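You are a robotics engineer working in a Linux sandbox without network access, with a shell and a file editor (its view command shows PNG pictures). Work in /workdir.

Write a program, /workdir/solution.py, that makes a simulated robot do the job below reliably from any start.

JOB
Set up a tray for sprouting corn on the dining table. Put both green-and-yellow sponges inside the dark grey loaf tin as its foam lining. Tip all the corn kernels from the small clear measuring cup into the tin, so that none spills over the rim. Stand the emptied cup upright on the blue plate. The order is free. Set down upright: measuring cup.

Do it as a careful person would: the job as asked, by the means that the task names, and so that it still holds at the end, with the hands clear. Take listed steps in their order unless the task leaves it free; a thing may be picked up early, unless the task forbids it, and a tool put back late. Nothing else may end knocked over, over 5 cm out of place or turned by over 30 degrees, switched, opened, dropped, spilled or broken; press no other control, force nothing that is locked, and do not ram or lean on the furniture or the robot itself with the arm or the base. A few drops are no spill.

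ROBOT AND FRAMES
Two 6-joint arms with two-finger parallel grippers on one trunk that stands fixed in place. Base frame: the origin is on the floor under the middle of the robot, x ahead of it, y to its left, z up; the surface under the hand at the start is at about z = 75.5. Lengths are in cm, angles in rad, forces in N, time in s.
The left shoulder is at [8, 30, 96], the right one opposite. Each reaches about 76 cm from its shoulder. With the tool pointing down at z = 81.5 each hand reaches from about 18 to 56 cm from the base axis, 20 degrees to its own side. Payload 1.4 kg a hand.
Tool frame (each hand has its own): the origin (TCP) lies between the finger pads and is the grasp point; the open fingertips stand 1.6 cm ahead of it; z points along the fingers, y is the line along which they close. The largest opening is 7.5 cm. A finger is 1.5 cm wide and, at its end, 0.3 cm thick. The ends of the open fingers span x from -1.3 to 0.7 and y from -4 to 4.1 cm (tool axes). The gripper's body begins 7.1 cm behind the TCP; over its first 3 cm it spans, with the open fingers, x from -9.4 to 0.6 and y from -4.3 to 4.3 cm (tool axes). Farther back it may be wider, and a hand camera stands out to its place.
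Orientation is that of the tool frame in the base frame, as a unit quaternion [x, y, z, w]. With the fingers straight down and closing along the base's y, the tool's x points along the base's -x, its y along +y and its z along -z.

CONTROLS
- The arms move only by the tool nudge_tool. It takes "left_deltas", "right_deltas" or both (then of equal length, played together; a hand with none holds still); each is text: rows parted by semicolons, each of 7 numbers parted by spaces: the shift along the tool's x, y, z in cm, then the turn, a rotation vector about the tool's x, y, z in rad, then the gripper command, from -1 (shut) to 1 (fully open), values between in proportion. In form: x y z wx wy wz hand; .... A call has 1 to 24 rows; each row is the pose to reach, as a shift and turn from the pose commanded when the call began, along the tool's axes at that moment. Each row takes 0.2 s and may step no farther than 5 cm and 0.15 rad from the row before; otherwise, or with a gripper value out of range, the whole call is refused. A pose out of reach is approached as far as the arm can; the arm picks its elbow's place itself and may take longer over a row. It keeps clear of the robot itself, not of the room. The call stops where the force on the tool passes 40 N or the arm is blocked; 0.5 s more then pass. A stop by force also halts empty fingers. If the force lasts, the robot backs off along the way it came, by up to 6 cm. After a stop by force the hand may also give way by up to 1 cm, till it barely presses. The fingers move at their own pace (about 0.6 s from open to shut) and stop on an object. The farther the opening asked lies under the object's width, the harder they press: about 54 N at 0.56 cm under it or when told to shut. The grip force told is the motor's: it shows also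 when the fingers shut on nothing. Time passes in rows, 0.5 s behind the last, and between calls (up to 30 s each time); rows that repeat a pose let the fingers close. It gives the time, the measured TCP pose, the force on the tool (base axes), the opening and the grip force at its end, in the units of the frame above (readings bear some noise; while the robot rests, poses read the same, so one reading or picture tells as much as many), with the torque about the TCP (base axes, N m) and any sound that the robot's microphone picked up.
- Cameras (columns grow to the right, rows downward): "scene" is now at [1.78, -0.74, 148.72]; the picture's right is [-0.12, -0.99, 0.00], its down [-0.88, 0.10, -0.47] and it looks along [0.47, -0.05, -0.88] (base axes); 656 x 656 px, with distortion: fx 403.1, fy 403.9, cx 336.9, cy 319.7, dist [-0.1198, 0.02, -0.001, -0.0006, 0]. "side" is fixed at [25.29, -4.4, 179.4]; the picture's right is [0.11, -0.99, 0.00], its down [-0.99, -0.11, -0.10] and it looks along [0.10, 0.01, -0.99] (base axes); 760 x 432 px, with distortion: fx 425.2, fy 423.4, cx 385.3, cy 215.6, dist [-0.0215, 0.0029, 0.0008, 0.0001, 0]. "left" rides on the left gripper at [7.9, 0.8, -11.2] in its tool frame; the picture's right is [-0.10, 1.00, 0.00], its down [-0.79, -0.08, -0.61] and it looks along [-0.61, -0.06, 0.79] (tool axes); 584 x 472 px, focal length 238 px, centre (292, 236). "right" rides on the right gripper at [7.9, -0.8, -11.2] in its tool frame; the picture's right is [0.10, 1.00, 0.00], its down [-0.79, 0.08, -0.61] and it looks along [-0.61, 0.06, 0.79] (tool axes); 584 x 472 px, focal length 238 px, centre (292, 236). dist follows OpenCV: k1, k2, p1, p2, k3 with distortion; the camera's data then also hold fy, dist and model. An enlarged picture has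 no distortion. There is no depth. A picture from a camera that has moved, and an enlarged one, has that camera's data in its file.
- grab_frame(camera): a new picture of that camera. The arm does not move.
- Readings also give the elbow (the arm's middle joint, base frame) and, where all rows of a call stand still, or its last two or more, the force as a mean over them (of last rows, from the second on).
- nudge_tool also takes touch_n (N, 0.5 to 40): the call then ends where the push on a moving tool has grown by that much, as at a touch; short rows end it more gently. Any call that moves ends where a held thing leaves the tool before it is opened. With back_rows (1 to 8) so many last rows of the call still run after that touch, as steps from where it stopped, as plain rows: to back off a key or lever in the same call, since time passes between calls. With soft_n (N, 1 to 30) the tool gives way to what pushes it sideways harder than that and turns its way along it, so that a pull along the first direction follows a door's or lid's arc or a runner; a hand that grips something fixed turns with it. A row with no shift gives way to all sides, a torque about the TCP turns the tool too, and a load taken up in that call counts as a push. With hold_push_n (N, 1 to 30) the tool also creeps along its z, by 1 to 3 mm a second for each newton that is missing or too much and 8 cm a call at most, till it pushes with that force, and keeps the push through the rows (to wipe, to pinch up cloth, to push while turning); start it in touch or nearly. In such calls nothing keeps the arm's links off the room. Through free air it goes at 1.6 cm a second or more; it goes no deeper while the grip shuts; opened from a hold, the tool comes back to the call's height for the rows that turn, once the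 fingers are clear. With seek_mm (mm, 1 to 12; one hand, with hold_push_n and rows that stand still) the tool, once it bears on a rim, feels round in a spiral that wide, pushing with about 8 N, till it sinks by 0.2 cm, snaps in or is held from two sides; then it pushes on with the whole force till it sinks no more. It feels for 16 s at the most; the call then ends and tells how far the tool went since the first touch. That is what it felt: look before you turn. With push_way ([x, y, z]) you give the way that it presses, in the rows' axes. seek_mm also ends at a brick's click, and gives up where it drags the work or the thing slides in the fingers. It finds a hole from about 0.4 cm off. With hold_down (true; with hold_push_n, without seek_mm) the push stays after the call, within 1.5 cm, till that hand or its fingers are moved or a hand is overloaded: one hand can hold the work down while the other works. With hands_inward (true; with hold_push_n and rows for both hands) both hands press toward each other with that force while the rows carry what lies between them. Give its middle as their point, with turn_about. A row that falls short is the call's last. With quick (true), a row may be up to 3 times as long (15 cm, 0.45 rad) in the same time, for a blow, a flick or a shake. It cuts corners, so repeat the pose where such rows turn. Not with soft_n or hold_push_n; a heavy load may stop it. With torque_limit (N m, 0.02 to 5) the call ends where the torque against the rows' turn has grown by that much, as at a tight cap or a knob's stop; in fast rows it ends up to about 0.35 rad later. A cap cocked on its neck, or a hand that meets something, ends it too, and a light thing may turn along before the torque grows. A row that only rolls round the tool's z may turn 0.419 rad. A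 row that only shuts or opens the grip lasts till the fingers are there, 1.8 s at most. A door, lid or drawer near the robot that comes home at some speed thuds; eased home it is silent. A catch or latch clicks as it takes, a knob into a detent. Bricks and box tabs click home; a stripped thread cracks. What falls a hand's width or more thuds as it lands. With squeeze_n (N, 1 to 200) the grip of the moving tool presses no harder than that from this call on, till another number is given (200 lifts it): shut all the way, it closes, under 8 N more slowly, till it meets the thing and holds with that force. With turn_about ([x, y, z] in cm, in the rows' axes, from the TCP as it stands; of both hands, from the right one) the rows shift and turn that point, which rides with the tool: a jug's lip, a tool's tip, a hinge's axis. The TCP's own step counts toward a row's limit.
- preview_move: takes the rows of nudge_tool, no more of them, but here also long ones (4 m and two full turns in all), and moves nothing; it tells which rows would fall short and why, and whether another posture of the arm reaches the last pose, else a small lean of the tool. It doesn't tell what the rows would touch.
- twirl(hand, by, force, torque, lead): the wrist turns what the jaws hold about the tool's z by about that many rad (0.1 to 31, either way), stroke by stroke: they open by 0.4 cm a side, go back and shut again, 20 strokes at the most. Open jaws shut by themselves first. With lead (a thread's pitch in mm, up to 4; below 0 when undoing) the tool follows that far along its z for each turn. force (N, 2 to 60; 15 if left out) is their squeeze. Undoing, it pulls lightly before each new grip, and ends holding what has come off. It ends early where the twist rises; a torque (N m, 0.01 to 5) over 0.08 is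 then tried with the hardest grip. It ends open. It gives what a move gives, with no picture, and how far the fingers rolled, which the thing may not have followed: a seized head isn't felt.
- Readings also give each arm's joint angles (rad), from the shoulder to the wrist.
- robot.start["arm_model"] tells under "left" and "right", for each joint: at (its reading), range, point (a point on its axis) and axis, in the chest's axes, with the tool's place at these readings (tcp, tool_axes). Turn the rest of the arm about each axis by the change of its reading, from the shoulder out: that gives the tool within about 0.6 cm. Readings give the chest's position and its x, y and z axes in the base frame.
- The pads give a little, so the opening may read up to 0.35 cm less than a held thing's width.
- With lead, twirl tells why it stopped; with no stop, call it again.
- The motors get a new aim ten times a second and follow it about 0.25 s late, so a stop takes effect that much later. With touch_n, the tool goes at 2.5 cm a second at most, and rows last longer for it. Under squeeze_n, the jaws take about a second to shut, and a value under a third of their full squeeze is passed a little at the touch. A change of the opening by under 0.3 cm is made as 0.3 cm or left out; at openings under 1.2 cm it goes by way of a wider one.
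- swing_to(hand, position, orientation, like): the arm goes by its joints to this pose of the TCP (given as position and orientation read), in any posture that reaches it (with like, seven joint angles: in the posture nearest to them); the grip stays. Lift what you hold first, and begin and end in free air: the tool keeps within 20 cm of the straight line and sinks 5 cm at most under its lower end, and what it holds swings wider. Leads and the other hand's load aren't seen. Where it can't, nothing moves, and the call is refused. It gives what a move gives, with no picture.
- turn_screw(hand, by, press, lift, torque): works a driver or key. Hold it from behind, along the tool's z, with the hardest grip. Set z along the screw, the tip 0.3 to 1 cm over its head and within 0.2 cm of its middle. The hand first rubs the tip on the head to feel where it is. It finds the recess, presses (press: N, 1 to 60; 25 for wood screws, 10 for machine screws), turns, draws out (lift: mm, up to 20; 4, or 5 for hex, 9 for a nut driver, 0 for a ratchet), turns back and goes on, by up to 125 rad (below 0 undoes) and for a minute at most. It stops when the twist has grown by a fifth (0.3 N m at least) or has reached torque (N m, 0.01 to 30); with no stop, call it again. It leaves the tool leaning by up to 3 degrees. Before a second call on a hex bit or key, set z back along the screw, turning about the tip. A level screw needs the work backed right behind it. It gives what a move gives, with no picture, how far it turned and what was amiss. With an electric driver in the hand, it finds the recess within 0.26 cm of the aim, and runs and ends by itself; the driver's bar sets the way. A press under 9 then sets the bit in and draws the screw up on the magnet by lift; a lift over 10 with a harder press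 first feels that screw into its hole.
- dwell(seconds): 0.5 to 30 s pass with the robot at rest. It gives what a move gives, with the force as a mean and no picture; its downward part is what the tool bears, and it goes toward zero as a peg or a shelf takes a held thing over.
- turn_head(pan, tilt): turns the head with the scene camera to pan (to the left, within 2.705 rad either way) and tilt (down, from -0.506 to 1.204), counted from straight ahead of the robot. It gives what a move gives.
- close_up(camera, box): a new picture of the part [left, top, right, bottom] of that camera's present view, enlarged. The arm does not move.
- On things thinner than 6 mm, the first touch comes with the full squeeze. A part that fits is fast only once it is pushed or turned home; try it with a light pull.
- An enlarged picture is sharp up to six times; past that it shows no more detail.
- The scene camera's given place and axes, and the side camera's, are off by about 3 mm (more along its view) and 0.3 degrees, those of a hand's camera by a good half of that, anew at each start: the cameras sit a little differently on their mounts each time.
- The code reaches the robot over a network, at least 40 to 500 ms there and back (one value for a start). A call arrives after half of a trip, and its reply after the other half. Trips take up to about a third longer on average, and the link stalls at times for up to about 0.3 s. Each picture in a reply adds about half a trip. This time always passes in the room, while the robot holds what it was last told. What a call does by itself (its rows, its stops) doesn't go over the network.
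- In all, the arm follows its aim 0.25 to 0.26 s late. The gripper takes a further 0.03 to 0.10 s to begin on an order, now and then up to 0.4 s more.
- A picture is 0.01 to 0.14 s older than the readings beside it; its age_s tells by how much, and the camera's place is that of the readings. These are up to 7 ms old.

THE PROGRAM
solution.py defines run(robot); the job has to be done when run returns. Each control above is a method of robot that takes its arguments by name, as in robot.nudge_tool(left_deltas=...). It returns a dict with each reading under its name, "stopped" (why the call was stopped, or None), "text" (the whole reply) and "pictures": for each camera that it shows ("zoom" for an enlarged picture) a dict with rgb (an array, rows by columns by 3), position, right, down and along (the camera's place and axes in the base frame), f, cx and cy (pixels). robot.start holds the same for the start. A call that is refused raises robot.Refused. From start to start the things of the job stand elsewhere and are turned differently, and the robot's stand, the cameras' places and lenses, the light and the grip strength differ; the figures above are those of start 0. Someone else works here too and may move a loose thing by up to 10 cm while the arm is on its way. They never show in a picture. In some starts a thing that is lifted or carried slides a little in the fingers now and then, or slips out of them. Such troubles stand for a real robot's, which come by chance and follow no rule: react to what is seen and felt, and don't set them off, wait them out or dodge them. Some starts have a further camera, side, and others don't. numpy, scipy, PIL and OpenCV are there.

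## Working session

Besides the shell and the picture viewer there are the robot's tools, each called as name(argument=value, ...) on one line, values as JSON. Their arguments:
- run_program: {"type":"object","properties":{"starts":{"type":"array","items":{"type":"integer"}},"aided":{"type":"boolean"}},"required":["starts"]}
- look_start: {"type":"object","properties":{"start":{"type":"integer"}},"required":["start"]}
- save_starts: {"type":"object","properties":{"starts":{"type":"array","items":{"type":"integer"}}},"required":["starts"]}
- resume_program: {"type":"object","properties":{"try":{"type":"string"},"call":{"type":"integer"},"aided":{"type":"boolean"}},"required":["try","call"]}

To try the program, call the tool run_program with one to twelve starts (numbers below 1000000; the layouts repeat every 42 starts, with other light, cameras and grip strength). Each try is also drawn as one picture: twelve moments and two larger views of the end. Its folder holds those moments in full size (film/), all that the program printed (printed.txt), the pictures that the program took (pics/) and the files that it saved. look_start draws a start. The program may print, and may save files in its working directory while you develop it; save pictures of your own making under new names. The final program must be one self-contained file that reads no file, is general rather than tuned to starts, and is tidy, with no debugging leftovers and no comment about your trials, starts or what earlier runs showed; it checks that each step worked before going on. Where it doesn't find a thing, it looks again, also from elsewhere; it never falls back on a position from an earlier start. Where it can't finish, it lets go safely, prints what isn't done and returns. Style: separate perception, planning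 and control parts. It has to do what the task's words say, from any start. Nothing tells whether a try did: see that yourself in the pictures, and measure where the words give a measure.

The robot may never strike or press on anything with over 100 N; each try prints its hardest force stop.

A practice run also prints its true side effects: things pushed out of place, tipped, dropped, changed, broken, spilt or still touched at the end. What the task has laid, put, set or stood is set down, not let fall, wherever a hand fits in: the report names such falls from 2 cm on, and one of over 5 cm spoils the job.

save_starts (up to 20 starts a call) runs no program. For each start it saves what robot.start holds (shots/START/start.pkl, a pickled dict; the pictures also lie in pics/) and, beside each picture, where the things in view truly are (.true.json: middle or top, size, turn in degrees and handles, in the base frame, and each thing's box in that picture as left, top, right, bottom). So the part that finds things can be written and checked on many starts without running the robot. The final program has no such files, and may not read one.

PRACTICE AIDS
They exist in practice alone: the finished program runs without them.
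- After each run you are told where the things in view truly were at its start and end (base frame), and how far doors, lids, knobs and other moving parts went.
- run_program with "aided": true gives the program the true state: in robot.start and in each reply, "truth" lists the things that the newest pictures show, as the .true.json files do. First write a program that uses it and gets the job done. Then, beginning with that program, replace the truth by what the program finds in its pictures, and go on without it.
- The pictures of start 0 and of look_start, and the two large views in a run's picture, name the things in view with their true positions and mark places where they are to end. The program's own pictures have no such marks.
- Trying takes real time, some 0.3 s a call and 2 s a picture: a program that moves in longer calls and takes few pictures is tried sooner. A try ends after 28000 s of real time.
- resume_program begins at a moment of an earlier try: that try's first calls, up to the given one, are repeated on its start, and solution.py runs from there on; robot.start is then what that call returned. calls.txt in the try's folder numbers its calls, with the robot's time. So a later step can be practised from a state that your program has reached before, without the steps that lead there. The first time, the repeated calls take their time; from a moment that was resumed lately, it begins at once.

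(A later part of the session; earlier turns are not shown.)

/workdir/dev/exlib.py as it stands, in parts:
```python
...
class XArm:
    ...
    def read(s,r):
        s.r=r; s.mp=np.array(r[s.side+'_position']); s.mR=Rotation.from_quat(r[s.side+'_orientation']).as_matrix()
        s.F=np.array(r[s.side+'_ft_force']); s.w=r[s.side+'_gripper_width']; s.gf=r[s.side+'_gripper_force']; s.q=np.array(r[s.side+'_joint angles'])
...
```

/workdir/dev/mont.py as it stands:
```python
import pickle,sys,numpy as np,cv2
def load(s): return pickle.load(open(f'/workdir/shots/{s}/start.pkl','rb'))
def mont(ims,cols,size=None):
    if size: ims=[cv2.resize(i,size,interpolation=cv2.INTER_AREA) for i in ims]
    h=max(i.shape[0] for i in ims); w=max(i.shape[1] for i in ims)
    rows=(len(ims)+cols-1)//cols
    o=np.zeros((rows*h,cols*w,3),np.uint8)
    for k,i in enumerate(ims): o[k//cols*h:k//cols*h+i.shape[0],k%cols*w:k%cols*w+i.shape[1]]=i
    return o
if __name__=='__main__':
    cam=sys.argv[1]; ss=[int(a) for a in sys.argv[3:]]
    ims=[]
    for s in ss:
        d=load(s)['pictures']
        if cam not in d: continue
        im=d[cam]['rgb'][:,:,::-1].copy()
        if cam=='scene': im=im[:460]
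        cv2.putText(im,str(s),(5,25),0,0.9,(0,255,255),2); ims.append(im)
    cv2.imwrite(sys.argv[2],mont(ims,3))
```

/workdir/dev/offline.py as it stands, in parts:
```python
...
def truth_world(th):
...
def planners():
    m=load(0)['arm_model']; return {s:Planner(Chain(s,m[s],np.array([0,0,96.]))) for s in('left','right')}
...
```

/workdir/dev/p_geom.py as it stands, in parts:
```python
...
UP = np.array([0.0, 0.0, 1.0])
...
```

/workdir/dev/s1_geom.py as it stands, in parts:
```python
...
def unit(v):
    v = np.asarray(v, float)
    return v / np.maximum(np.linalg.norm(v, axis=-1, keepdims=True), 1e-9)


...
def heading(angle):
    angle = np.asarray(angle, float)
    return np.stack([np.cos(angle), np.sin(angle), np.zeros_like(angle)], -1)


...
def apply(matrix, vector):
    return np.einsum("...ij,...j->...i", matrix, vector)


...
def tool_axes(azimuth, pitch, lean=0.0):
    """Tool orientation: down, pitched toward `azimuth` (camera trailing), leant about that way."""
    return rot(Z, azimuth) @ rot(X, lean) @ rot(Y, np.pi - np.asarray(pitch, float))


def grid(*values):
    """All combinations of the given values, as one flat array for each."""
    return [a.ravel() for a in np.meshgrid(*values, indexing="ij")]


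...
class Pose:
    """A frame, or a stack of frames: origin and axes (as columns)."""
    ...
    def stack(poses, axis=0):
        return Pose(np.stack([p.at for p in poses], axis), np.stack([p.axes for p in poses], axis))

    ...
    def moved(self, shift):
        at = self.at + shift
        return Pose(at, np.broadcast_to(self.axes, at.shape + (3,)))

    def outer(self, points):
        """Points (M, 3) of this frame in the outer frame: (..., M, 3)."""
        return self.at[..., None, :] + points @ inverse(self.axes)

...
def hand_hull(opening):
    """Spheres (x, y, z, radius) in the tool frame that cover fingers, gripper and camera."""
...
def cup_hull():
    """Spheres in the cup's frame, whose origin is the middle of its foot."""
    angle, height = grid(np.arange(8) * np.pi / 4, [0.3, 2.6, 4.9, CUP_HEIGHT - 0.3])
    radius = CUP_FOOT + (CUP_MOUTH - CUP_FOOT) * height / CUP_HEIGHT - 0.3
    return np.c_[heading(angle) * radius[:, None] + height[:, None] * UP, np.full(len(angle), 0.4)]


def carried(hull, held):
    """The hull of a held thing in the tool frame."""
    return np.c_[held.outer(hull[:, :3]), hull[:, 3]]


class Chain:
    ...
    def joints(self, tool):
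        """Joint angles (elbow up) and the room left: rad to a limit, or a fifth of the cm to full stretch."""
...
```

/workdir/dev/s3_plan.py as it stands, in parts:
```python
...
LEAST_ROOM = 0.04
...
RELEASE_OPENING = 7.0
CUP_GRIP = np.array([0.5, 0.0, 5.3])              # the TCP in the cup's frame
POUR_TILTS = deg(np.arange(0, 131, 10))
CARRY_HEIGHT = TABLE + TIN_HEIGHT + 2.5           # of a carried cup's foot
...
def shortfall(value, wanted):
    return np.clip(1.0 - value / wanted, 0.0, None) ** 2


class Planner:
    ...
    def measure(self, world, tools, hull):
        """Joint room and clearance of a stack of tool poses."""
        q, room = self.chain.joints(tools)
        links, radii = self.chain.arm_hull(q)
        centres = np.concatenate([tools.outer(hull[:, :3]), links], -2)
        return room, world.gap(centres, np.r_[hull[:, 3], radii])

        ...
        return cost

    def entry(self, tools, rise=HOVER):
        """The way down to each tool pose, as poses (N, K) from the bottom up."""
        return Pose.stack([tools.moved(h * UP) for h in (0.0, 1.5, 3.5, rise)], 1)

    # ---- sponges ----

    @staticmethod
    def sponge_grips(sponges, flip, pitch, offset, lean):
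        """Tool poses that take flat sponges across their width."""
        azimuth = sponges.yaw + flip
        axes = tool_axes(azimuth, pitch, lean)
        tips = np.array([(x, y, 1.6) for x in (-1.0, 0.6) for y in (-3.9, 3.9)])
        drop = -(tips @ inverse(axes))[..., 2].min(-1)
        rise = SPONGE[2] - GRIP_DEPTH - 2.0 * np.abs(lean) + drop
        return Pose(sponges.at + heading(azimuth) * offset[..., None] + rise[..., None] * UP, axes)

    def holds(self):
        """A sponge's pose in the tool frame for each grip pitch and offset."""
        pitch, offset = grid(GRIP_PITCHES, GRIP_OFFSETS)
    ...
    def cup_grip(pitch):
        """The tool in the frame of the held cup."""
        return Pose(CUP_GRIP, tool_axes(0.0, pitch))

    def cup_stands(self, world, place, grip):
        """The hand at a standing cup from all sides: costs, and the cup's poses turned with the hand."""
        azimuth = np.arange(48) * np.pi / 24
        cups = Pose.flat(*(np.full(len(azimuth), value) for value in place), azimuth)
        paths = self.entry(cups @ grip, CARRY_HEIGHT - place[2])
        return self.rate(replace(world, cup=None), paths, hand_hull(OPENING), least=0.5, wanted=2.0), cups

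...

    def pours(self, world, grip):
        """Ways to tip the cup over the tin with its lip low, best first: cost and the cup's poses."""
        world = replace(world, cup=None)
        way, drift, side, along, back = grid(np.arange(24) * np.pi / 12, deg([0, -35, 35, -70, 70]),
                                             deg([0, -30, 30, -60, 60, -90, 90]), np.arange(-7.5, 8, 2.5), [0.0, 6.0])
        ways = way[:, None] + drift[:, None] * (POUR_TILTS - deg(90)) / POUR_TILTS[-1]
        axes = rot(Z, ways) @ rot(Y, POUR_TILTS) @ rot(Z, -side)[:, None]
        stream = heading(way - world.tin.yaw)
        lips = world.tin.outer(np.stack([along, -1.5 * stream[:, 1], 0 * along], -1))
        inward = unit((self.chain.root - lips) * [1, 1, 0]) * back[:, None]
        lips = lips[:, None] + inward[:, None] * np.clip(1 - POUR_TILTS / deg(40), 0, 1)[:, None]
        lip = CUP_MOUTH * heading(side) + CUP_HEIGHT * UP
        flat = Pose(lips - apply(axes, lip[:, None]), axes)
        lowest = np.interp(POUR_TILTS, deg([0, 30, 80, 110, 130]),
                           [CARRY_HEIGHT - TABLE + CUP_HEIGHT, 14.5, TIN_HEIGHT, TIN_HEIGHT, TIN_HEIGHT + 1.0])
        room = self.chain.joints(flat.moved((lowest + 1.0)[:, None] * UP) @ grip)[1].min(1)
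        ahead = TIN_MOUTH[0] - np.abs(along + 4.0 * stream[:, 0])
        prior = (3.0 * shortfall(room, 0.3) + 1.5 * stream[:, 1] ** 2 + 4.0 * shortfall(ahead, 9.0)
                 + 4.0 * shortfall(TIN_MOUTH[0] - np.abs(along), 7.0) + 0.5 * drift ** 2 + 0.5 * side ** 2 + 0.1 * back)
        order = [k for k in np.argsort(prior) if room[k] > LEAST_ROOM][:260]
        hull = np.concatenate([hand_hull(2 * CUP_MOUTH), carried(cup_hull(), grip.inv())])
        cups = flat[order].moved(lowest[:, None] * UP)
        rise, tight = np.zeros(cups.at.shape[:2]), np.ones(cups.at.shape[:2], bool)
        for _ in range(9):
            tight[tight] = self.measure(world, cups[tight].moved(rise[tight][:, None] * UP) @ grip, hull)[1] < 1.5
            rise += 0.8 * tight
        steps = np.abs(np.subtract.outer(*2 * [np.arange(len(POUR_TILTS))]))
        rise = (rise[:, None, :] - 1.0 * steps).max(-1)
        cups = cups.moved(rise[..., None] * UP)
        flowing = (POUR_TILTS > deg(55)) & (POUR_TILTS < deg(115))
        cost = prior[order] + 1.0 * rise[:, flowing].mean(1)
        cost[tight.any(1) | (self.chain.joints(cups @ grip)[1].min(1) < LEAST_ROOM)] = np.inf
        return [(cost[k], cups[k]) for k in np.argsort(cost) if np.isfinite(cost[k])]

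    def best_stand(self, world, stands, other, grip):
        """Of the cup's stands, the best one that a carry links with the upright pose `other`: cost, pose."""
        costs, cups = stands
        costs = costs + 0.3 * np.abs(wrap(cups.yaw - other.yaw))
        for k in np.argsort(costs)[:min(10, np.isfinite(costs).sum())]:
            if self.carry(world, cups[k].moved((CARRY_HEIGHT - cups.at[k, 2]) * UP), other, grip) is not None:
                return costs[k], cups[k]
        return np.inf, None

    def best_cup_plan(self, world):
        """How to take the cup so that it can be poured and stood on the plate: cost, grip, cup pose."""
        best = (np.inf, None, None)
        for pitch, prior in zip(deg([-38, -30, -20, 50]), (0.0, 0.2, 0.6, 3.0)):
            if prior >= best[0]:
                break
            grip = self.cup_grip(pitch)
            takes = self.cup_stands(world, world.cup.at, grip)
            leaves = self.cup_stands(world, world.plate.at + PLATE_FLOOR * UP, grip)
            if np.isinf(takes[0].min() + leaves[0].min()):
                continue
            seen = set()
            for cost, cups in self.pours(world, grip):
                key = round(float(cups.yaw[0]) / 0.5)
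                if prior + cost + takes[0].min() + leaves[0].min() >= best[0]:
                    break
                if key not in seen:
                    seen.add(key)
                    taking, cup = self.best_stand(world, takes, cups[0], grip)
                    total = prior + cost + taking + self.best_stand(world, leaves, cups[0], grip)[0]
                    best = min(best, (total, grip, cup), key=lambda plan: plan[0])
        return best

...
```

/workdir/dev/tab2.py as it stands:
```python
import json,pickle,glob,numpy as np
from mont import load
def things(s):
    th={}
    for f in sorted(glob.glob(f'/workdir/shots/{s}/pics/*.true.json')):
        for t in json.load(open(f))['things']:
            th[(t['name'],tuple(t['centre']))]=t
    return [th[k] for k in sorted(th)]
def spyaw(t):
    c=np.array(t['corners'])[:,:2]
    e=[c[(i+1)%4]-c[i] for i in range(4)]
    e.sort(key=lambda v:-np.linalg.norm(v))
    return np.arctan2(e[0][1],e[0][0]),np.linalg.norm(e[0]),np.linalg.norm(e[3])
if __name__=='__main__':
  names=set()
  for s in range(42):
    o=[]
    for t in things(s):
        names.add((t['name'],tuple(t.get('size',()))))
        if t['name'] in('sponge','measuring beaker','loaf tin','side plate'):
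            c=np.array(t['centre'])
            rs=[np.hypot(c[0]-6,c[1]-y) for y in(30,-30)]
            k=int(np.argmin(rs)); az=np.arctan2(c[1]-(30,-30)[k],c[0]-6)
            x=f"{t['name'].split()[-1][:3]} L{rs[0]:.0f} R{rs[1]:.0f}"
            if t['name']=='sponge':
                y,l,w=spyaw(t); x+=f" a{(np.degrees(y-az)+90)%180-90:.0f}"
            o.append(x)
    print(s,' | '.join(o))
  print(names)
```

```bash
cd /workdir/dev; for f in t8.py t9.py t11.py; do echo "## $f"; cat $f; echo; done; cat p_geom.py | head -60
```

```text
## t8.py
import pickle,cv2
from p_geom import *
from mont import *
np.set_printoptions(precision=2,suppress=True)
def ray(cam,u,v):
    x=np.array([[[u,v]]],float)
    K=np.array([[cam['f'],0,cam['cx']],[0,cam.get('fy',cam['f']),cam['cy']],[0,0,1]])
    x=cv2.undistortPoints(x,K,np.array(cam.get('dist',np.zeros(5))))[0,0]
    return cam['along']+x[0]*cam['right']+x[1]*cam['down']
d=load(2); cam=d['pictures']['left']; p=np.array(d['left_position']); R=Rotation.from_quat(d['left_orientation']).as_matrix()
o=R.T@(cam['position']-p); print(o)
for u,v in [(124,316),(138,293),(230,208),(354,197),(476,320),(462,293),(233,320),(362,310),(150,354),(173,390),(434,380)]:
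    r=R.T@ray(cam,u,v); print((u,v),o+r*(0.6-o[0])/r[0])
log=pickle.load(open('/workdir/runs/004_start0/log.pkl','rb')); cam=log[3][1]['pictures']['scene']
for z in(88,89.3,90):
  print(z,[cam['position']+ray(cam,u,v)*(z-cam['position'][2])/ray(cam,u,v)[2] for u,v in[(53,453),(580,393),(32,622),(625,545)]])
z=log[4][1]['pictures']['zoom']
for u,v in[(414,200),(560,93),(560,330)]:
    P=z['position']+ray(z,u,v)*(78.3-z['position'][2])/ray(z,u,v)[2]; print(P,np.hypot(P[0]-68.6,P[1]+26.2))
# chair height from two views
def tri(c1,a,c2,b):
    r1,r2=ray(c1,*a),ray(c2,*b); t=np.linalg.lstsq(np.stack([r1,-r2],1),c2['position']-c1['position'],rcond=None)[0]; return c1['position']+t[0]*r1,c2['position']+t[1]*r2
cv2.imwrite('/tmp/a.png',mont([load(s)['pictures'][c]['rgb'][:,:,::-1] for s in (7,5) for c in('scene','side')],2))

## t9.py
exec(open('t8.py').read().split('d=load(2)')[0])
def tri(c1,a,c2,b):
    r1,r2=ray(c1,*a),ray(c2,*b); t=np.linalg.lstsq(np.stack([r1,-r2],1),c2['position']-c1['position'],rcond=None)[0]; return c1['position']+t[0]*r1,c2['position']+t[1]*r2
def hit(c,u,v,z): r=ray(c,u,v); return c['position']+r*(z-c['position'][2])/r[2]
p=load(7)['pictures']; print(tri(p['scene'],(12,487),p['side'],(637,263)))
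print('right chair',[hit(p['scene'],580,230,z) for z in(100,105,110)],[hit(p['scene'],583,345,z) for z in(100,105,110)])
print('table',[hit(p['scene'],*u,75.5) for u in[(26,299),(402,455),(452,229),(185,175)]])
p=load(5)['pictures']; print('wall',hit(p['scene'],60,570,10),hit(p['side'],150,200,10),hit(p['side'],205,10,10),hit(p['side'],100,232,90),hit(p['side'],20,190,90))
print(tri(p['scene'],(30,250),p['side'],(260,28)))
print('table',[hit(p['scene'],*u,75.5) for u in[(148,128),(296,464),(617,302),(358,72)]])
p=load(0)['pictures']; print('table',[hit(p['scene'],*u,75.5) for u in[(40,150),(597,177),(245,23),(440,415)]])
print('chairs',[hit(p['side'],*u,105) for u in[(14,62),(150,190),(678,388),(735,265)]])

## t11.py
from offline import *
def proj(cam,P):
    d=np.asarray(P,float)-cam['position']
    z=d@cam['along']; x=d@cam['right']/z; y=d@cam['down']/z
    if 'dist' in cam:
        k1,k2,p1,p2,k3=cam['dist']; r=x*x+y*y; s=1+r*(k1+r*(k2+r*k3)); x,y=x*s,y*s
    return np.stack([cam['cx']+cam['f']*x,cam['cy']+cam.get('fy',cam['f'])*y],-1)
def col(cam,P):
    u=proj(cam,P).round().astype(int); im=cam['rgb']
    if not(3<u[0]<im.shape[1]-3 and 3<u[1]<im.shape[0]-3): return np.zeros(3,int)
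    return np.median(im[u[1]-1:u[1]+2,u[0]-1:u[0]+2].reshape(-1,3),0).astype(int)
for s in range(0,42,2):
    w=truth_world(things(s)); P=load(s)['pictures']; cam=P['scene']
    sp=min(w.sponges,key=lambda p:p.at[0]); v=sp.inner(cam['position']); k=int(np.argmax(np.abs(v[:2]))); side=np.zeros(3); side[k]=np.sign(v[k])*SPONGE[k]; side[2]=-.3
    tt=[t for t in things(s) if 'turntable' in t['name']][0]['centre']
    print(s,'green',col(cam,sp.at+1.6*UP),'yel',col(cam,sp.outer(side[None])[0]),'blue',col(cam,w.plate.at),'board',col(cam,[10,0,89]),'tt',col(cam,np.array(tt)+[5,0,.6]),'table',col(cam,(w.plate.at+w.cup.at)/2+[4,-4,0]),'tin',col(cam,w.tin.at),'L',P['left']['rgb'][440,305],'R',P['right']['rgb'][440,280])

import numpy as np
from scipy.spatial.transform import Rotation

UP = np.array([0.0, 0.0, 1.0])


def unit(v):
    v = np.asarray(v, float)
    return v / np.maximum(np.linalg.norm(v, axis=-1, keepdims=True), 1e-9)


def turn(axis, angle):
    """Rotation matrix (or a stack of them) about an axis."""
    return Rotation.from_rotvec(unit(axis) * np.asarray(angle, float)[..., None]).as_matrix()


def heading(angle):
    return np.array([np.cos(angle), np.sin(angle), 0.0])


def wrap(angle, period=2 * np.pi):
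    return (angle + period / 2) % period - period / 2


class Chain:
    """Closed-form kinematics of one arm: base yaw, three pitch joints, wrist yaw, roll."""
    OFFSET, UPPER, FORE, WRIST = 2.0, 26.4, (-6.0, 24.5), 7.4
    TCP = np.array([4.4, 0.0, 16.63])

    def __init__(self, side, model, chest):
        self.sign = -1.0 if side == "left" else 1.0
        self.root = np.array([model["point"][0][0], model["point"][0][1], 0.0]) + chest
        self.limits = np.array(model["range"], float)

    def joints(self, position, axes):
        """Joint angles (elbow up) for stacks of poses, and their margin to the limits in rad."""
        position, axes = np.asarray(position, float), np.asarray(axes, float)
        w = position - axes @ self.TCP - self.root
        yaw = np.arctan2(w[..., 1], w[..., 0])
        local = np.swapaxes(turn(UP, yaw), -1, -2) @ axes
        pitch = np.arctan2(local[..., 0, 2], local[..., 2, 2]) % (2 * np.pi)
        swing = -np.arcsin(np.clip(local[..., 1, 2], -1, 1))
        roll = np.arctan2(local[..., 1, 0], local[..., 1, 1])
        r = np.hypot(w[..., 0], w[..., 1]) - self.OFFSET - self.WRIST * np.sin(pitch)
        z = w[..., 2] - self.WRIST * np.cos(pitch)
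        fore, crook = np.hypot(*self.FORE), np.arctan2(*self.FORE)
        span = np.hypot(r, z)
        bend = np.arccos(np.clip((span ** 2 - self.UPPER ** 2 - fore ** 2) / (2 * self.UPPER * fore), -1, 1))
        shoulder = np.arctan2(r, z) - np.arctan2(fore * np.sin(bend), self.UPPER + fore * np.cos(bend))
        elbow = bend - crook
        q = np.stack([self.sign * yaw, shoulder, 0 * yaw, elbow, wrap(pitch - shoulder - elbow),
                      np.pi / 2 + self.sign * swing, self.sign * roll], -1)
        room = np.delete(np.minimum(q - self.limits[:, 0], self.limits[:, 1] - q), 2, -1).min(-1)
        return q, np.minimum(room, (self.UPPER + fore - span) / 5.0)

    def pose(self, q):
        """TCP position, tool axes, and the places of shoulder, elbow and the two wrist joints."""
        base = turn(UP, self.sign * q[0])
        y = [0.0, 1.0, 0.0]
        shoulder = self.root + base @ [self.OFFSET, 0, 0]
```

```bash
cd /workdir/dev; cat pm.py; ls /workdir/runs/004_start0/pics /workdir/runs/005_start0/pics; python3 pm.py 004 4 480 2>&1 | tail -3
```

```text
import sys,glob
from mont import *
run=sys.argv[1]; cols=int(sys.argv[2]); size=int(sys.argv[3])
fs=[f for f in sorted(glob.glob(f'/workdir/runs/{run}*/pics/*.png')) if not f.split('/')[-1].startswith('000')]
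if len(sys.argv)>4: fs=[f for f in fs if any(k in f.split('/')[-1] for k in sys.argv[4:])]
ims=[]
for f in fs:
    im=cv2.imread(f); s=size/im.shape[1]; im=cv2.resize(im,None,fx=s,fy=s,interpolation=cv2.INTER_AREA)
    cv2.putText(im,f.split('/')[-1][:-4],(4,16),0,.55,(0,255,255),1); ims.append(im)
cv2.imwrite('/tmp/a.png',mont(ims,cols))
/workdir/runs/004_start0/pics:
000_left.json
000_left.png
000_right.json
000_right.png
000_scene.json
000_scene.png
000_side.json
000_side.png
004_scene.json
004_scene.png
005_zoom.json
005_zoom.png
006_zoom.json
006_zoom.png
008_zoom.json
008_zoom.png
011_zoom.json
011_zoom.png

/workdir/runs/005_start0/pics:
000_left.json
000_left.png
000_right.json
000_right.png
000_scene.json
000_scene.png
000_side.json
000_side.png
010_left.json
010_left.png
011_zoom.json
011_zoom.png
018_zoom.json
018_zoom.png
021_zoom.json
021_zoom.png
023_zoom.json
023_zoom.png
026_zoom.json
026_zoom.png
```

```bash
cd /workdir/dev; python3 - <<'EOF'
import cv2
from mont import *
R='/workdir/runs/'
fs=[R+'005_start0/pics/011_zoom.png',R+'005_start0/pics/021_zoom.png',R+'005_start0/pics/010_left.png',R+'004_start0/pics/005_zoom.png',R+'004_start0/pics/006_zoom.png',R+'004_start0/pics/000_right.png']
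ims=[cv2.resize(cv2.imread(f),(560,int(560*cv2.imread(f).shape[0]/cv2.imread(f).shape[1]))) for f in fs]
cv2.imwrite('/tmp/a.png',mont(ims,3))
EOF
```

```text
(no output)
```

View /tmp/a.png

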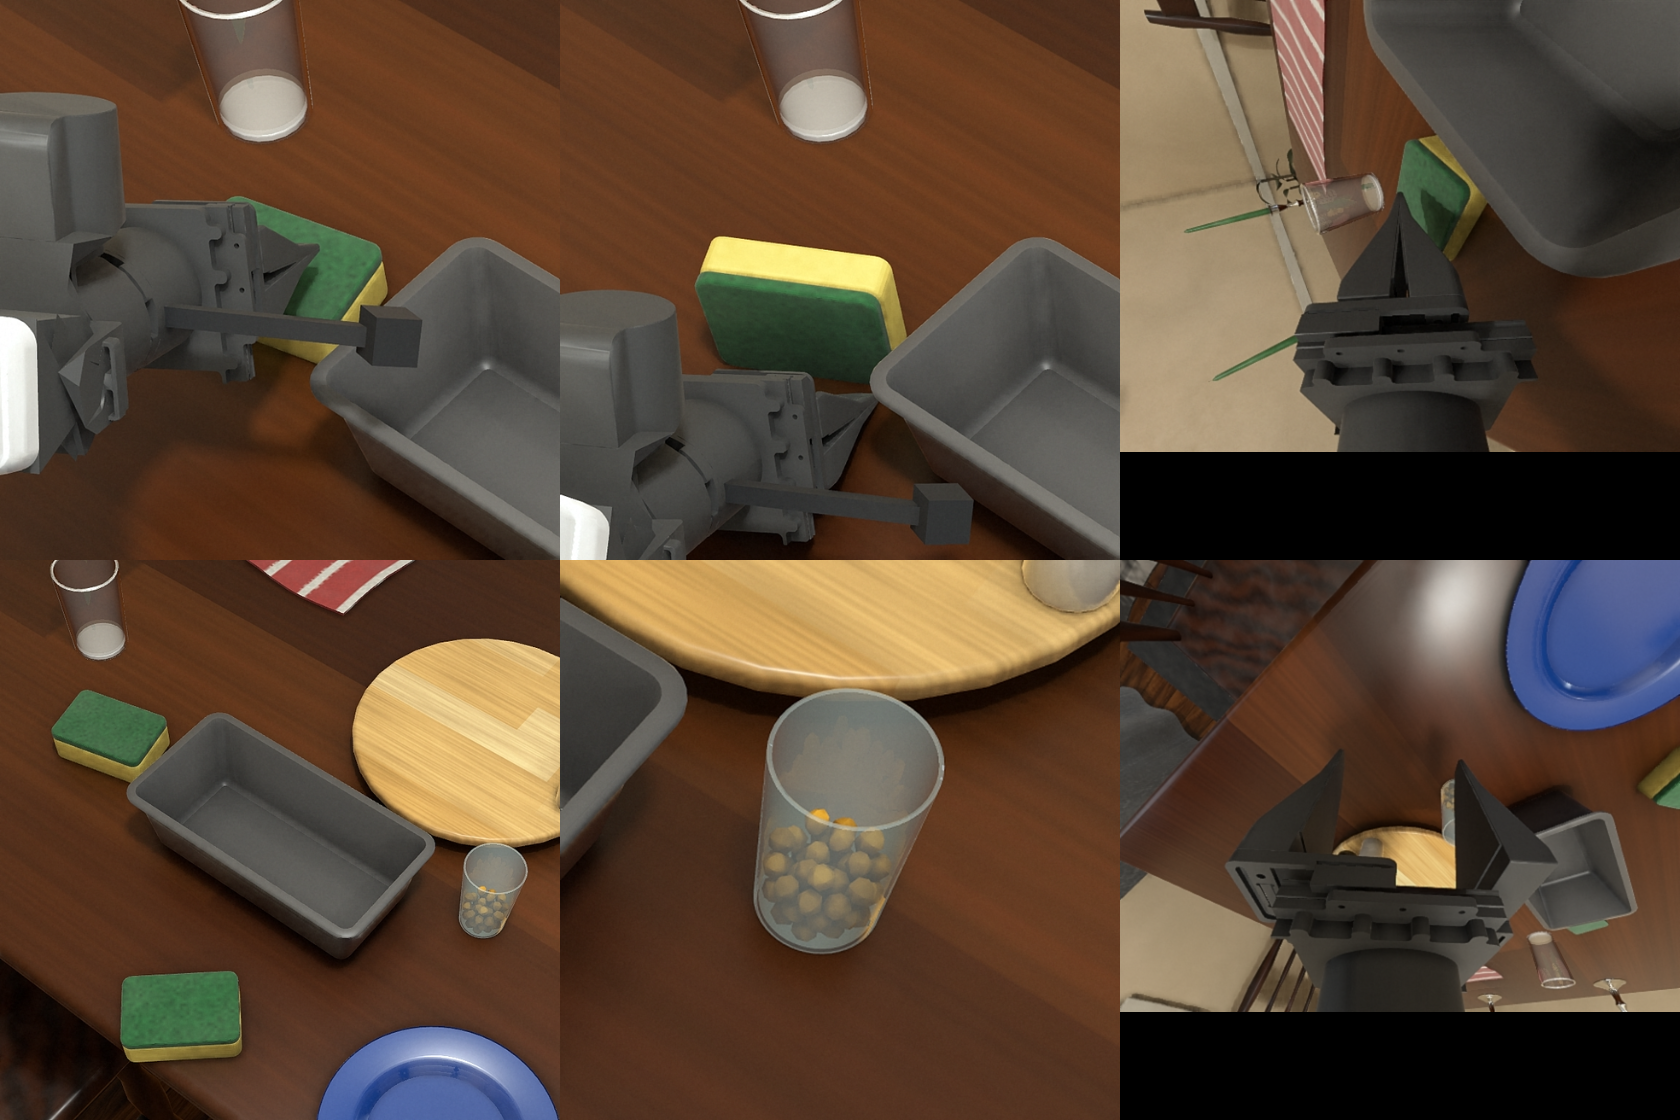

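```bash
cd /workdir/dev; cat > t15.py <<'EOF'
from offline import *
import sys
PL=planners()
def pours(self, world, grip, END):
        T=deg(np.linspace(0,END,14))
        world = replace(world, cup=None)
        way, drift, side, along, back = grid(np.arange(18) * np.pi / 9, deg([0, -35, 35, -70, 70,-105,105]),
                                             deg(np.arange(60,301,30)) if grip.axes[0,2]<0 else deg(np.arange(-120,121,30)), np.arange(-6, 7, 3), [0.0, 7.0])
        ways = way[:, None] + drift[:, None] * (T - deg(90)) / T[-1]
        axes = rot(Z, ways) @ rot(Y, T) @ rot(Z, -side)[:, None]
        stream = heading(way - world.tin.yaw)
        lips = world.tin.outer(np.stack([along, -1.5 * stream[:, 1], 0 * along], -1))
        inward = unit((self.chain.root - lips) * [1, 1, 0]) * back[:, None]
        lips = lips[:, None] + inward[:, None] * np.clip(1 - T / deg(45), 0, 1)[:, None]
        lip = CUP_MOUTH * heading(side) + CUP_HEIGHT * UP
        flat = Pose(lips - apply(axes, lip[:, None]), axes)
        lowest = np.interp(T, deg([0, 30, 80, 110, 130]),
                           [CARRY_HEIGHT - TABLE + CUP_HEIGHT, 14.5, TIN_HEIGHT, TIN_HEIGHT, TIN_HEIGHT + 1.0])
        room = self.chain.joints(flat.moved((lowest + 1.0)[:, None] * UP) @ grip)[1].min(1)
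        ahead = TIN_MOUTH[0] - np.abs(along + 4.0 * stream[:, 0])
        prior = (3.0 * shortfall(room, 0.3) + 1.0 * stream[:, 1] ** 2 + 4.0 * shortfall(ahead, 9.0)
                 + 4.0 * shortfall(TIN_MOUTH[0] - np.abs(along), 7.0) + 0.3 * drift ** 2 + 0.1 * back)
        order = [k for k in np.argsort(prior) if room[k] > LEAST_ROOM]; n=len(order); order=order[:400]
        if not order: return 0,[]
        hull = np.concatenate([hand_hull(2 * CUP_MOUTH), carried(cup_hull(), grip.inv())])
        cups = flat[order].moved(lowest[:, None] * UP)
        rise, tight = np.zeros(cups.at.shape[:2]), np.ones(cups.at.shape[:2], bool)
        for _ in range(12):
            tight[tight] = self.measure(world, cups[tight].moved(rise[tight][:, None] * UP) @ grip, hull)[1] < 1.5
            rise += 0.8 * tight
        steps = np.abs(np.subtract.outer(*2 * [np.arange(len(T))]))
        rise = (rise[:, None, :] - 1.5 * steps).max(-1)
        cups = cups.moved(rise[..., None] * UP)
        flowing = (T > deg(65))
        cost = prior[order] + 1.0 * rise[:, flowing].mean(1)
        rm=self.chain.joints(cups @ grip)[1].min(1)
        cost[tight.any(1) | (rm < LEAST_ROOM)] = np.inf
        k=cost.argmin(); o=order[k]
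        return n,f"cost{cost[k]:.1f} room{rm[k]:.2f} way{np.degrees(way[o]):.0f} across{abs(stream[o,1]):.1f} drift{np.degrees(drift[o]):.0f} side{np.degrees(side[o]):.0f} u{along[o]} back{back[o]} az0 {np.degrees(cups.yaw[k,0]):.0f} lip{(lowest+rise[k])[7::2]}"
for s,side in ((0,'right'),(3,'right'),(2,'left'),(5,'right')):
    w=truth_world(things(s)); pl=PL[side]
    print(s,side,'tin',w.tin.at,np.degrees(w.tin.yaw),'cup',w.cup.at,'plate',w.plate.at)
    w.sponges=tuple(w.tin@Pose.flat(u,0,2.3) for u in(-5,5))
    for pitch in (-55,-45,-35,-20,45,58):
        grip=pl.cup_grip(deg(pitch))
        takes=pl.cup_stands(w,w.cup.at,grip); leaves=pl.cup_stands(w,w.plate.at+PLATE_FLOOR*UP,grip)
        print(pitch,'take',np.degrees(takes[1].yaw[np.isfinite(takes[0])]).round(),'%.1f'%takes[0].min(),'leave',np.isfinite(leaves[0]).sum(),'%.1f'%leaves[0].min())
        for END in (115,125): print('    ',END,*pours(pl,w,grip,END))
EOF
python3 t15.py
```

```text
0 right tin [57.3 -4.9 75.5] -135.0 cup [ 49.4 -22.   75.5] plate [ 29.1 -14.3  75.5]
-55 take [] inf leave 0 inf
     115 75 cost2.0 room0.27 way120 across1.0 drift0 side210 u3 back0.0 az0 -90 lip[11.31  9.46  7.8   7.25]
     125 67 cost2.2 room0.23 way140 across1.0 drift35 side210 u3 back0.0 az0 -95 lip[10.5   8.6   7.    7.75]
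-45 take [-112. -105.  -98.] 0.1 leave 13 0.7
     115 80 cost2.6 room0.19 way140 across1.0 drift35 side210 u3 back0.0 az0 -97 lip[11.31  9.46  7.8   7.25]
     125 49 cost2.9 room0.24 way140 across1.0 drift35 side210 u3 back0.0 az0 -95 lip[10.5   8.6   7.2  10.95]
-35 take [-112. -105.  -98.  -90.] 0.0 leave 16 0.0
     115 55 cost3.7 room0.29 way260 across0.6 drift-35 side150 u6 back0.0 az0 137 lip[12.11  9.46  7.1   7.25]
     125 18 cost5.4 room0.24 way140 across1.0 drift35 side210 u0 back7.0 az0 -95 lip[10.5   8.6  10.4  14.15]
-20 take [-112. -105.  -98.  -90.] 0.0 leave 31 0.0
     115 1 cost8.5 room0.08 way220 across0.1 drift-105 side150 u0 back7.0 az0 152 lip[ 9.71  9.76 12.7  15.25]
     125 0 []
45 take [  7.  15.  23.  30.  38.  45.  53.  60.  68.  75.  82.  90.  98. -22.] 0.0 leave 13 0.0
     115 15 cost7.5 room0.08 way300 across1.0 drift-70 side-30 u3 back0.0 az0 25 lip[11.31 11.06 12.6  13.65]
     125 0 []
58 take [ 7. 15. 23. 30. 38. 45. 53. 60. 68. 75. 82. 90.] 0.0 leave 10 0.0
     115 124 cost4.5 room0.27 way300 across1.0 drift-35 side-30 u0 back0.0 az0 -3 lip[11.31  9.46 11.   12.05]
     125 27 cost5.7 room0.14 way300 across1.0 drift-35 side-30 u0 back0.0 az0 -5 lip[10.5  10.2  11.8  13.35]
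3 right tin [ 62.9 -10.   75.5] -139.0 cup [ 52.1 -26.   75.5] plate [ 33.9 -18.4  75.5]
-55 take [] inf leave 0 inf
     115 38 cost2.8 room0.32 way120 across1.0 drift-35 side240 u3 back7.0 az0 -93 lip[11.31  9.46  7.8   7.25]
     125 37 cost2.8 room0.29 way120 across1.0 drift-35 side240 u3 back7.0 az0 -95 lip[10.5   8.6   7.1   7.75]
-45 take [-120. -112. -105.  -98.  -90.] 0.1 leave 17 0.7
     115 42 cost3.0 room0.28 way120 across1.0 drift-35 side240 u3 back7.0 az0 -93 lip[11.31  9.46  7.8   8.05]
     125 27 cost3.6 room0.28 way260 across0.6 drift-35 side150 u6 back0.0 az0 135 lip[11.3   8.6   7.    7.75]
-35 take [-120. -112. -105.  -98.  -90.] 0.0 leave 22 0.0
     115 33 cost4.6 room0.22 way260 across0.6 drift-35 side150 u6 back0.0 az0 137 lip[12.11  9.46  7.9   8.15]
     125 9 cost5.9 room0.07 way260 across0.6 drift-35 side150 u6 back0.0 az0 135 lip[11.3   8.6   9.4   8.55]
-20 take [-120. -112. -105.  -98.  -90.  -83.] 0.0 leave 35 0.0
     115 1 cost8.3 room0.06 way200 across0.4 drift105 side210 u6 back7.0 az0 -92 lip[12.11  9.46  7.9   8.85]
     125 0 []
45 take [  0.   7.  15.  23.  30.  38.  45.  53.  60.  68.  75.  82.  90. -38. -30. -22. -15.  -8.] 0.0 leave 25 0.0
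     115 20 cost7.3 room0.07 way220 across0.0 drift-105 side-90 u-6 back7.0 az0 32 lip[12.11 10.26 11.1  13.65]
     125 1 costinf room0.09 way140 across1.0 drift70 side90 u-6 back7.0 az0 -0 lip[11.   12.1  15.1  17.35]
58 take [ 15.  23.  30.  38.  45.  53.  60.  68.  75.  82. -22.] 0.0 leave 23 0.0
     115 133 cost5.2 room0.24 way100 across0.9 drift35 side30 u6 back0.0 az0 43 lip[12.11  9.46 11.1  13.65]
     125 36 cost6.6 room0.05 way100 across0.9 drift35 side30 u3 back0.0 az0 45 lip[11.3   9.6  12.6  14.95]
2 left tin [49.  37.  75.5] -90.0 cup [53.4 19.3 75.5] plate [36.3 10.2 75.5]
-55 take [] inf leave 0 inf
     115 304 cost0.5 room0.26 way100 across0.2 drift35 side180 u0 back0.0 az0 -107 lip[9.71 7.06 7.   8.85]
     125 212 cost1.4 room0.23 way260 across0.2 drift-70 side180 u0 back0.0 az0 130 lip[ 8.9   7.    7.2  10.95]
-45 take [] inf leave 15 0.7
     115 264 cost1.5 room0.23 way260 across0.2 drift0 side150 u0 back0.0 az0 110 lip[ 9.71  7.06  8.   11.25]
     125 184 cost2.6 room0.19 way260 across0.2 drift-35 side150 u0 back0.0 az0 135 lip[ 8.9   7.    9.6  13.35]
-35 take [-135. -128. -120. -112.] 0.1 leave 18 0.0
     115 221 cost3.1 room0.27 way200 across0.9 drift-105 side150 u-3 back0.0 az0 132 lip[12.11  9.46  7.8   7.25]
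     125 12 cost5.4 room0.09 way260 across0.2 drift-70 side180 u-3 back0.0 az0 130 lip[ 9.7   8.2  11.2  14.95]
-20 take [-135. -128. -120. -112. -105.] 0.0 leave 22 0.0
     115 0 []
     125 0 []
45 take [ 53.  60.  68. -83. -75. -68. -60.] 0.3 leave 26 0.0
     115 108 cost4.6 room0.05 way100 across0.2 drift35 side0 u0 back0.0 az0 73 lip[ 9.71  8.76 11.1  13.65]
     125 0 []
58 take [68.] 0.8 leave 23 0.0
     115 404 cost1.5 room0.21 way80 across0.2 drift0 side30 u0 back0.0 az0 50 lip[ 9.71  7.06  8.6  10.45]
     125 174 cost2.7 room0.15 way280 across0.2 drift-35 side0 u0 back0.0 az0 -55 lip[ 8.9   7.8  10.2  12.55]
5 right tin [ 57.  -24.   75.5] -180.0 cup [ 40.4 -27.7  75.5] plate [ 31.  -12.   75.5]
-55 take [] inf leave 0 inf
     115 185 cost1.9 room0.34 way160 across0.3 drift70 side210 u3 back0.0 az0 -105 lip[11.31  8.66  7.    7.25]
     125 138 cost2.5 room0.23 way160 across0.3 drift70 side210 u3 back0.0 az0 -100 lip[10.5   7.8   7.    9.35]
-45 take [] inf leave 12 0.7
     115 162 cost2.4 room0.40 way160 across0.3 drift70 side210 u3 back0.0 az0 -105 lip[11.31  8.66  7.    9.65]
     125 105 cost3.5 room0.16 way260 across1.0 drift0 side150 u-3 back7.0 az0 110 lip[10.5   8.6   7.    9.35]
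-35 take [ 135. -128.] 2.4 leave 18 0.0
     115 133 cost3.5 room0.31 way160 across0.3 drift70 side210 u-3 back7.0 az0 -105 lip[11.31  8.66  8.8  12.05]
     125 27 cost5.6 room0.27 way200 across0.3 drift-105 side150 u-3 back7.0 az0 126 lip[11.3   7.9  10.3  13.35]
-20 take [] inf leave 35 0.0
     115 1 cost8.1 room0.06 way200 across0.3 drift-105 side150 u-6 back7.0 az0 132 lip[12.11  9.56 11.8  12.85]
     125 0 []
45 take [  0.   7.  15.  23. -15.  -8.] 0.0 leave 18 0.0
     115 36 cost6.4 room0.10 way100 across1.0 drift35 side0 u3 back0.0 az0 73 lip[11.31  9.46 11.1  13.65]
     125 0 []
58 take [  0.   7.  15.  23. -15.  -8.] 0.0 leave 15 0.0
     115 241 cost4.0 room0.18 way100 across1.0 drift35 side0 u3 back0.0 az0 73 lip[11.31  9.46  9.4  11.25]
     125 81 cost4.7 room0.14 way100 across1.0 drift35 side0 u3 back0.0 az0 75 lip[10.5   8.6  10.2  12.55]
```

```bash
cd /workdir/dev; python3 - <<'EOF'
s=open('s3_plan.py').read()
a=s.index('    def pours(self, world, grip):'); b=s.index('    def best_stand(')
s=s[:a]+'''    def pours(self, world, grip):
        """Ways to tip the cup over the tin with its lip low, best first: cost and the cup's poses.

        The lip lies on the side of the cup that is turned away from the hand, clear of the fingers.
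        """
        world = replace(world, cup=None)
        camera_up = grip.axes[0, 2] < 0
        sides = np.pi + deg([0, -30, 30, -60, 60]) if camera_up else deg([0, -20, 20, -40, 40])
        way, drift, side, along, back = grid(np.arange(24) * np.pi / 12, deg([0, -35, 35, -70, 70]), sides,
                                             np.arange(-6.0, 7.0, 3.0), [0.0, 7.0])
        ways = way[:, None] + drift[:, None] * (POUR_TILTS - deg(90)) / POUR_TILTS[-1]
        axes = rot(Z, ways) @ rot(Y, POUR_TILTS) @ rot(Z, -side)[:, None]
        stream = heading(way - world.tin.yaw)
        lips = world.tin.outer(np.stack([along, -1.5 * stream[:, 1], 0 * along], -1))
        inward = unit((self.chain.root - lips) * [1, 1, 0]) * back[:, None]
        lips = lips[:, None] + inward[:, None] * np.clip(1 - POUR_TILTS / deg(40), 0, 1)[:, None]
        lowest = np.interp(POUR_TILTS, deg([0, 30, 80, 130]),
                           [CARRY_HEIGHT - TABLE + CUP_HEIGHT, 14.5, TIN_HEIGHT, TIN_HEIGHT + 0.5])
        lip = CUP_MOUTH * heading(side) + CUP_HEIGHT * UP
        cups = Pose(lips + lowest[:, None] * UP - apply(axes, lip[:, None]), axes)
        room = self.chain.joints(cups[:, ::2].moved(UP) @ grip)[1].min(1)
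        ahead = TIN_MOUTH[0] - np.abs(along + 4.0 * stream[:, 0])
        prior = (3.0 * shortfall(room, 0.3) + 1.0 * stream[:, 1] ** 2 + 4.0 * shortfall(ahead, 9.0)
                 + 4.0 * shortfall(TIN_MOUTH[0] - np.abs(along), 8.0) + 0.3 * drift ** 2 + 0.1 * back)
        order = [k for k in np.argsort(prior) if room[k] > LEAST_ROOM][:200]
        cups, hull = cups[order], self.laden_hull(grip)
        rise, tight = np.zeros(cups.at.shape[:2]), np.ones(cups.at.shape[:2], bool)
        for _ in range(10):
            tight[tight] = self.measure(world, cups[tight].moved(rise[tight][:, None] * UP) @ grip, hull)[1] < 1.5
            rise += 0.8 * tight
        steps = np.abs(np.subtract.outer(*2 * [np.arange(len(POUR_TILTS))]))
        rise = (rise[:, None, :] - 1.5 * steps).max(-1)
        cups = cups.moved(rise[..., None] * UP)
        cost = prior[order] + 0.7 * rise[:, POUR_TILTS > deg(65)].mean(1)
        cost[tight.any(1) | (self.chain.joints(cups @ grip)[1].min(1) < LEAST_ROOM)] = np.inf
        return [(cost[k], cups[k]) for k in np.argsort(cost) if np.isfinite(cost[k])]

'''+s[b:]
s=s.replace('''    def cup_stands(self''','''    @staticmethod
    def laden_hull(grip):
        return np.concatenate([hand_hull(2 * CUP_MOUTH), carried(cup_hull(), grip.inv())])

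    def cup_stands(self''')
s=s.replace("        hull = np.concatenate([hand_hull(2 * CUP_MOUTH), carried(cup_hull(), grip.inv())])\n        share","        hull = self.laden_hull(grip)\n        share")
s=s.replace("POUR_TILTS = deg(np.arange(0, 131, 10))","POUR_TILTS = deg(np.arange(0, 121, 10))")
s=s.replace("CUP_GRIP = np.array([0.5, 0.0, 5.3])              # the TCP in the cup's frame","CUP_GRIP_HEIGHT = 5.3\nCUP_PITCHES = deg([-42, 57, -33, 50])             # below zero, the camera looks into the cup")
s=s.replace("return Pose(CUP_GRIP, tool_axes(0.0, pitch))","return Pose(np.array([-0.3 * np.sign(pitch), 0.0, CUP_GRIP_HEIGHT]), tool_axes(0.0, pitch))")
s=s.replace("""        for pitch, prior in zip(deg([-38, -30, -20, 50]), (0.0, 0.2, 0.6, 3.0)):
            if prior >= best[0]:
                break
""","""        for pitch in CUP_PITCHES:
            prior = 0.0
""")
open('s3_plan.py','w').write(s)
EOF
cat > t13.py <<'EOF'
from offline import *
PL=planners()
for s in range(42):
    w=truth_world(things(s)); t0=time.time(); o=[]
    w.sponges=tuple(w.tin@Pose.flat(u,0,2.3) for u in(-5,5))
    side='left' if w.cup.at[1]>0 else 'right'; pl=PL[side]
    for p in (-42,57,-33,50):
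        CUP_PITCHES=deg([p]); import offline; offline.CUP_PITCHES=CUP_PITCHES
        c,grip,cup=pl.best_cup_plan(w)
        o.append(f"{p}: {c:4.1f} az{np.degrees(cup.yaw):5.0f}" if grip else f"{p}:     -       ")
    print(s,side,'%.1fs'%(time.time()-t0),' | '.join(o))
EOF
python3 t13.py
```

```text
0 right 0.5s -42:  3.5 az -105 | 57:  3.7 az   75 | -33:  4.6 az -105 | 50:  5.0 az   75
1 right 0.5s -42:  3.5 az  -98 | 57:  3.7 az   75 | -33:  4.6 az  -98 | 50:  5.1 az   75
2 left 0.8s -42:     -        | 57:  2.7 az   68 | -33:  4.3 az -120 | 50:  3.2 az   60
3 right 0.4s -42:  3.7 az  -98 | 57:  4.2 az   60 | -33:  5.3 az  -98 | 50:  6.3 az    0
4 left 1.0s -42:  4.4 az -112 | 57:  2.2 az   60 | -33:  4.6 az -112 | 50:  3.7 az   60
5 right 0.8s -42:     -        | 57:  3.9 az   15 | -33:  7.3 az  135 | 50:  5.1 az   15
6 right 0.4s -42:  6.0 az -105 | 57:  4.8 az   23 | -33:  7.2 az -105 | 50:  7.0 az   23
7 left 1.0s -42:  3.2 az -120 | 57:  1.7 az   53 | -33:  5.3 az -120 | 50:  2.7 az   23
8 right 0.5s -42:  4.3 az -105 | 57:  3.9 az   38 | -33:  5.4 az -105 | 50:  5.2 az   45
9 left 0.8s -42:     -        | 57:  2.8 az   68 | -33:  4.3 az -120 | 50:  3.3 az   60
10 right 0.5s -42:  3.5 az  -98 | 57:  3.7 az   75 | -33:  4.6 az  -98 | 50:  5.0 az   75
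11 left 1.1s -42:  3.0 az -105 | 57:  2.2 az   60 | -33:  4.4 az -105 | 50:  3.4 az   23
12 right 0.5s -42:  3.5 az  -98 | 57:  3.7 az   75 | -33:  4.6 az  -98 | 50:  5.0 az   75
13 left 0.8s -42:     -        | 57:  2.4 az   23 | -33:  5.2 az -112 | 50:  2.9 az   53
14 left 1.1s -42:  5.8 az  -98 | 57:  1.9 az   68 | -33:  4.5 az -112 | 50:  3.2 az   68
15 right 0.6s -42:  5.0 az -105 | 57:  4.1 az   23 | -33:  6.2 az -105 | 50:  5.9 az   30
16 left 0.9s -42:     -        | 57:  2.3 az   68 | -33:  5.2 az -112 | 50:  2.9 az   60
17 right 0.3s -42:  4.3 az  -98 | 57:  4.5 az    7 | -33:  5.5 az  -98 | 50:  6.0 az    7
18 right 0.2s -42:  5.4 az -112 | 57:  5.4 az   30 | -33:  7.1 az  128 | 50:     -       
19 left 1.0s -42:  4.3 az -112 | 57:  2.1 az   60 | -33:  4.4 az -120 | 50:  3.7 az   60
20 left 0.8s -42:     -        | 57:  1.8 az   60 | -33:  5.3 az -120 | 50:  2.7 az   23
21 right 0.5s -42:  4.3 az -105 | 57:  3.9 az   45 | -33:  5.4 az -105 | 50:  5.3 az   45
22 left 0.9s -42:  3.0 az -120 | 57:  2.2 az   53 | -33:  5.0 az -128 | 50:  3.6 az   53
23 right 0.5s -42:  3.5 az  -98 | 57:  3.7 az   75 | -33:  4.6 az  -98 | 50:  5.0 az   75
24 right 0.9s -42:  3.2 az  120 | 57:  3.7 az   53 | -33:  4.7 az  120 | 50:  4.9 az   53
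25 right 0.9s -42:  3.3 az  120 | 57:  4.1 az  -30 | -33:  4.9 az  112 | 50:  5.1 az  -60
26 right 0.2s -42:  4.6 az -105 | 57:  5.2 az   68 | -33:  7.7 az  -98 | 50:  7.4 az   68
27 right 0.5s -42:  3.4 az -112 | 57:  4.1 az   38 | -33:  4.6 az -112 | 50:  5.6 az   -8
28 right 0.5s -42:  3.5 az  -98 | 57:  3.7 az   75 | -33:  4.6 az  -98 | 50:  5.0 az   75
29 left 0.7s -42:     -        | 57:  2.6 az   60 | -33:  4.3 az -120 | 50:  3.2 az   15
30 left 0.7s -42:     -        | 57:  2.4 az   38 | -33:  4.3 az -112 | 50:  3.6 az   60
31 left 1.0s -42:  4.8 az -112 | 57:  1.3 az   60 | -33:  4.2 az -128 | 50:  3.1 az   60
32 left 1.1s -42:  3.9 az -120 | 57:  1.8 az   60 | -33:  4.3 az -120 | 50:  2.9 az   23
33 right 0.6s -42:  3.5 az -105 | 57:  3.7 az   68 | -33:  4.8 az  -98 | 50:  5.2 az   60
34 right 0.9s -42:  3.7 az  105 | 57:  3.6 az   53 | -33:  4.5 az  105 | 50:  4.9 az   53
35 left 0.7s -42:     -        | 57:  1.4 az  -38 | -33:  4.3 az -112 | 50:  3.0 az  -38
36 right 1.0s -42:  3.6 az  120 | 57:  3.7 az   53 | -33:  5.1 az  120 | 50:  4.9 az   60
37 left 0.8s -42:     -        | 57:  2.0 az   68 | -33:  4.8 az -112 | 50:  3.1 az   60
38 right 0.5s -42:  3.5 az  -98 | 57:  3.7 az   75 | -33:  4.6 az  -98 | 50:  5.0 az   75
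39 left 0.7s -42:     -        | 57:  3.2 az   60 | -33:  4.3 az -120 | 50:  3.1 az   60
40 right 0.4s -42:  2.6 az  -98 | 57:  4.1 az   60 | -33:  4.1 az  -98 | 50:  5.2 az   23
41 left 0.8s -42:     -        | 57:  2.2 az   68 | -33:  4.5 az -112 | 50:  3.2 az   60
```

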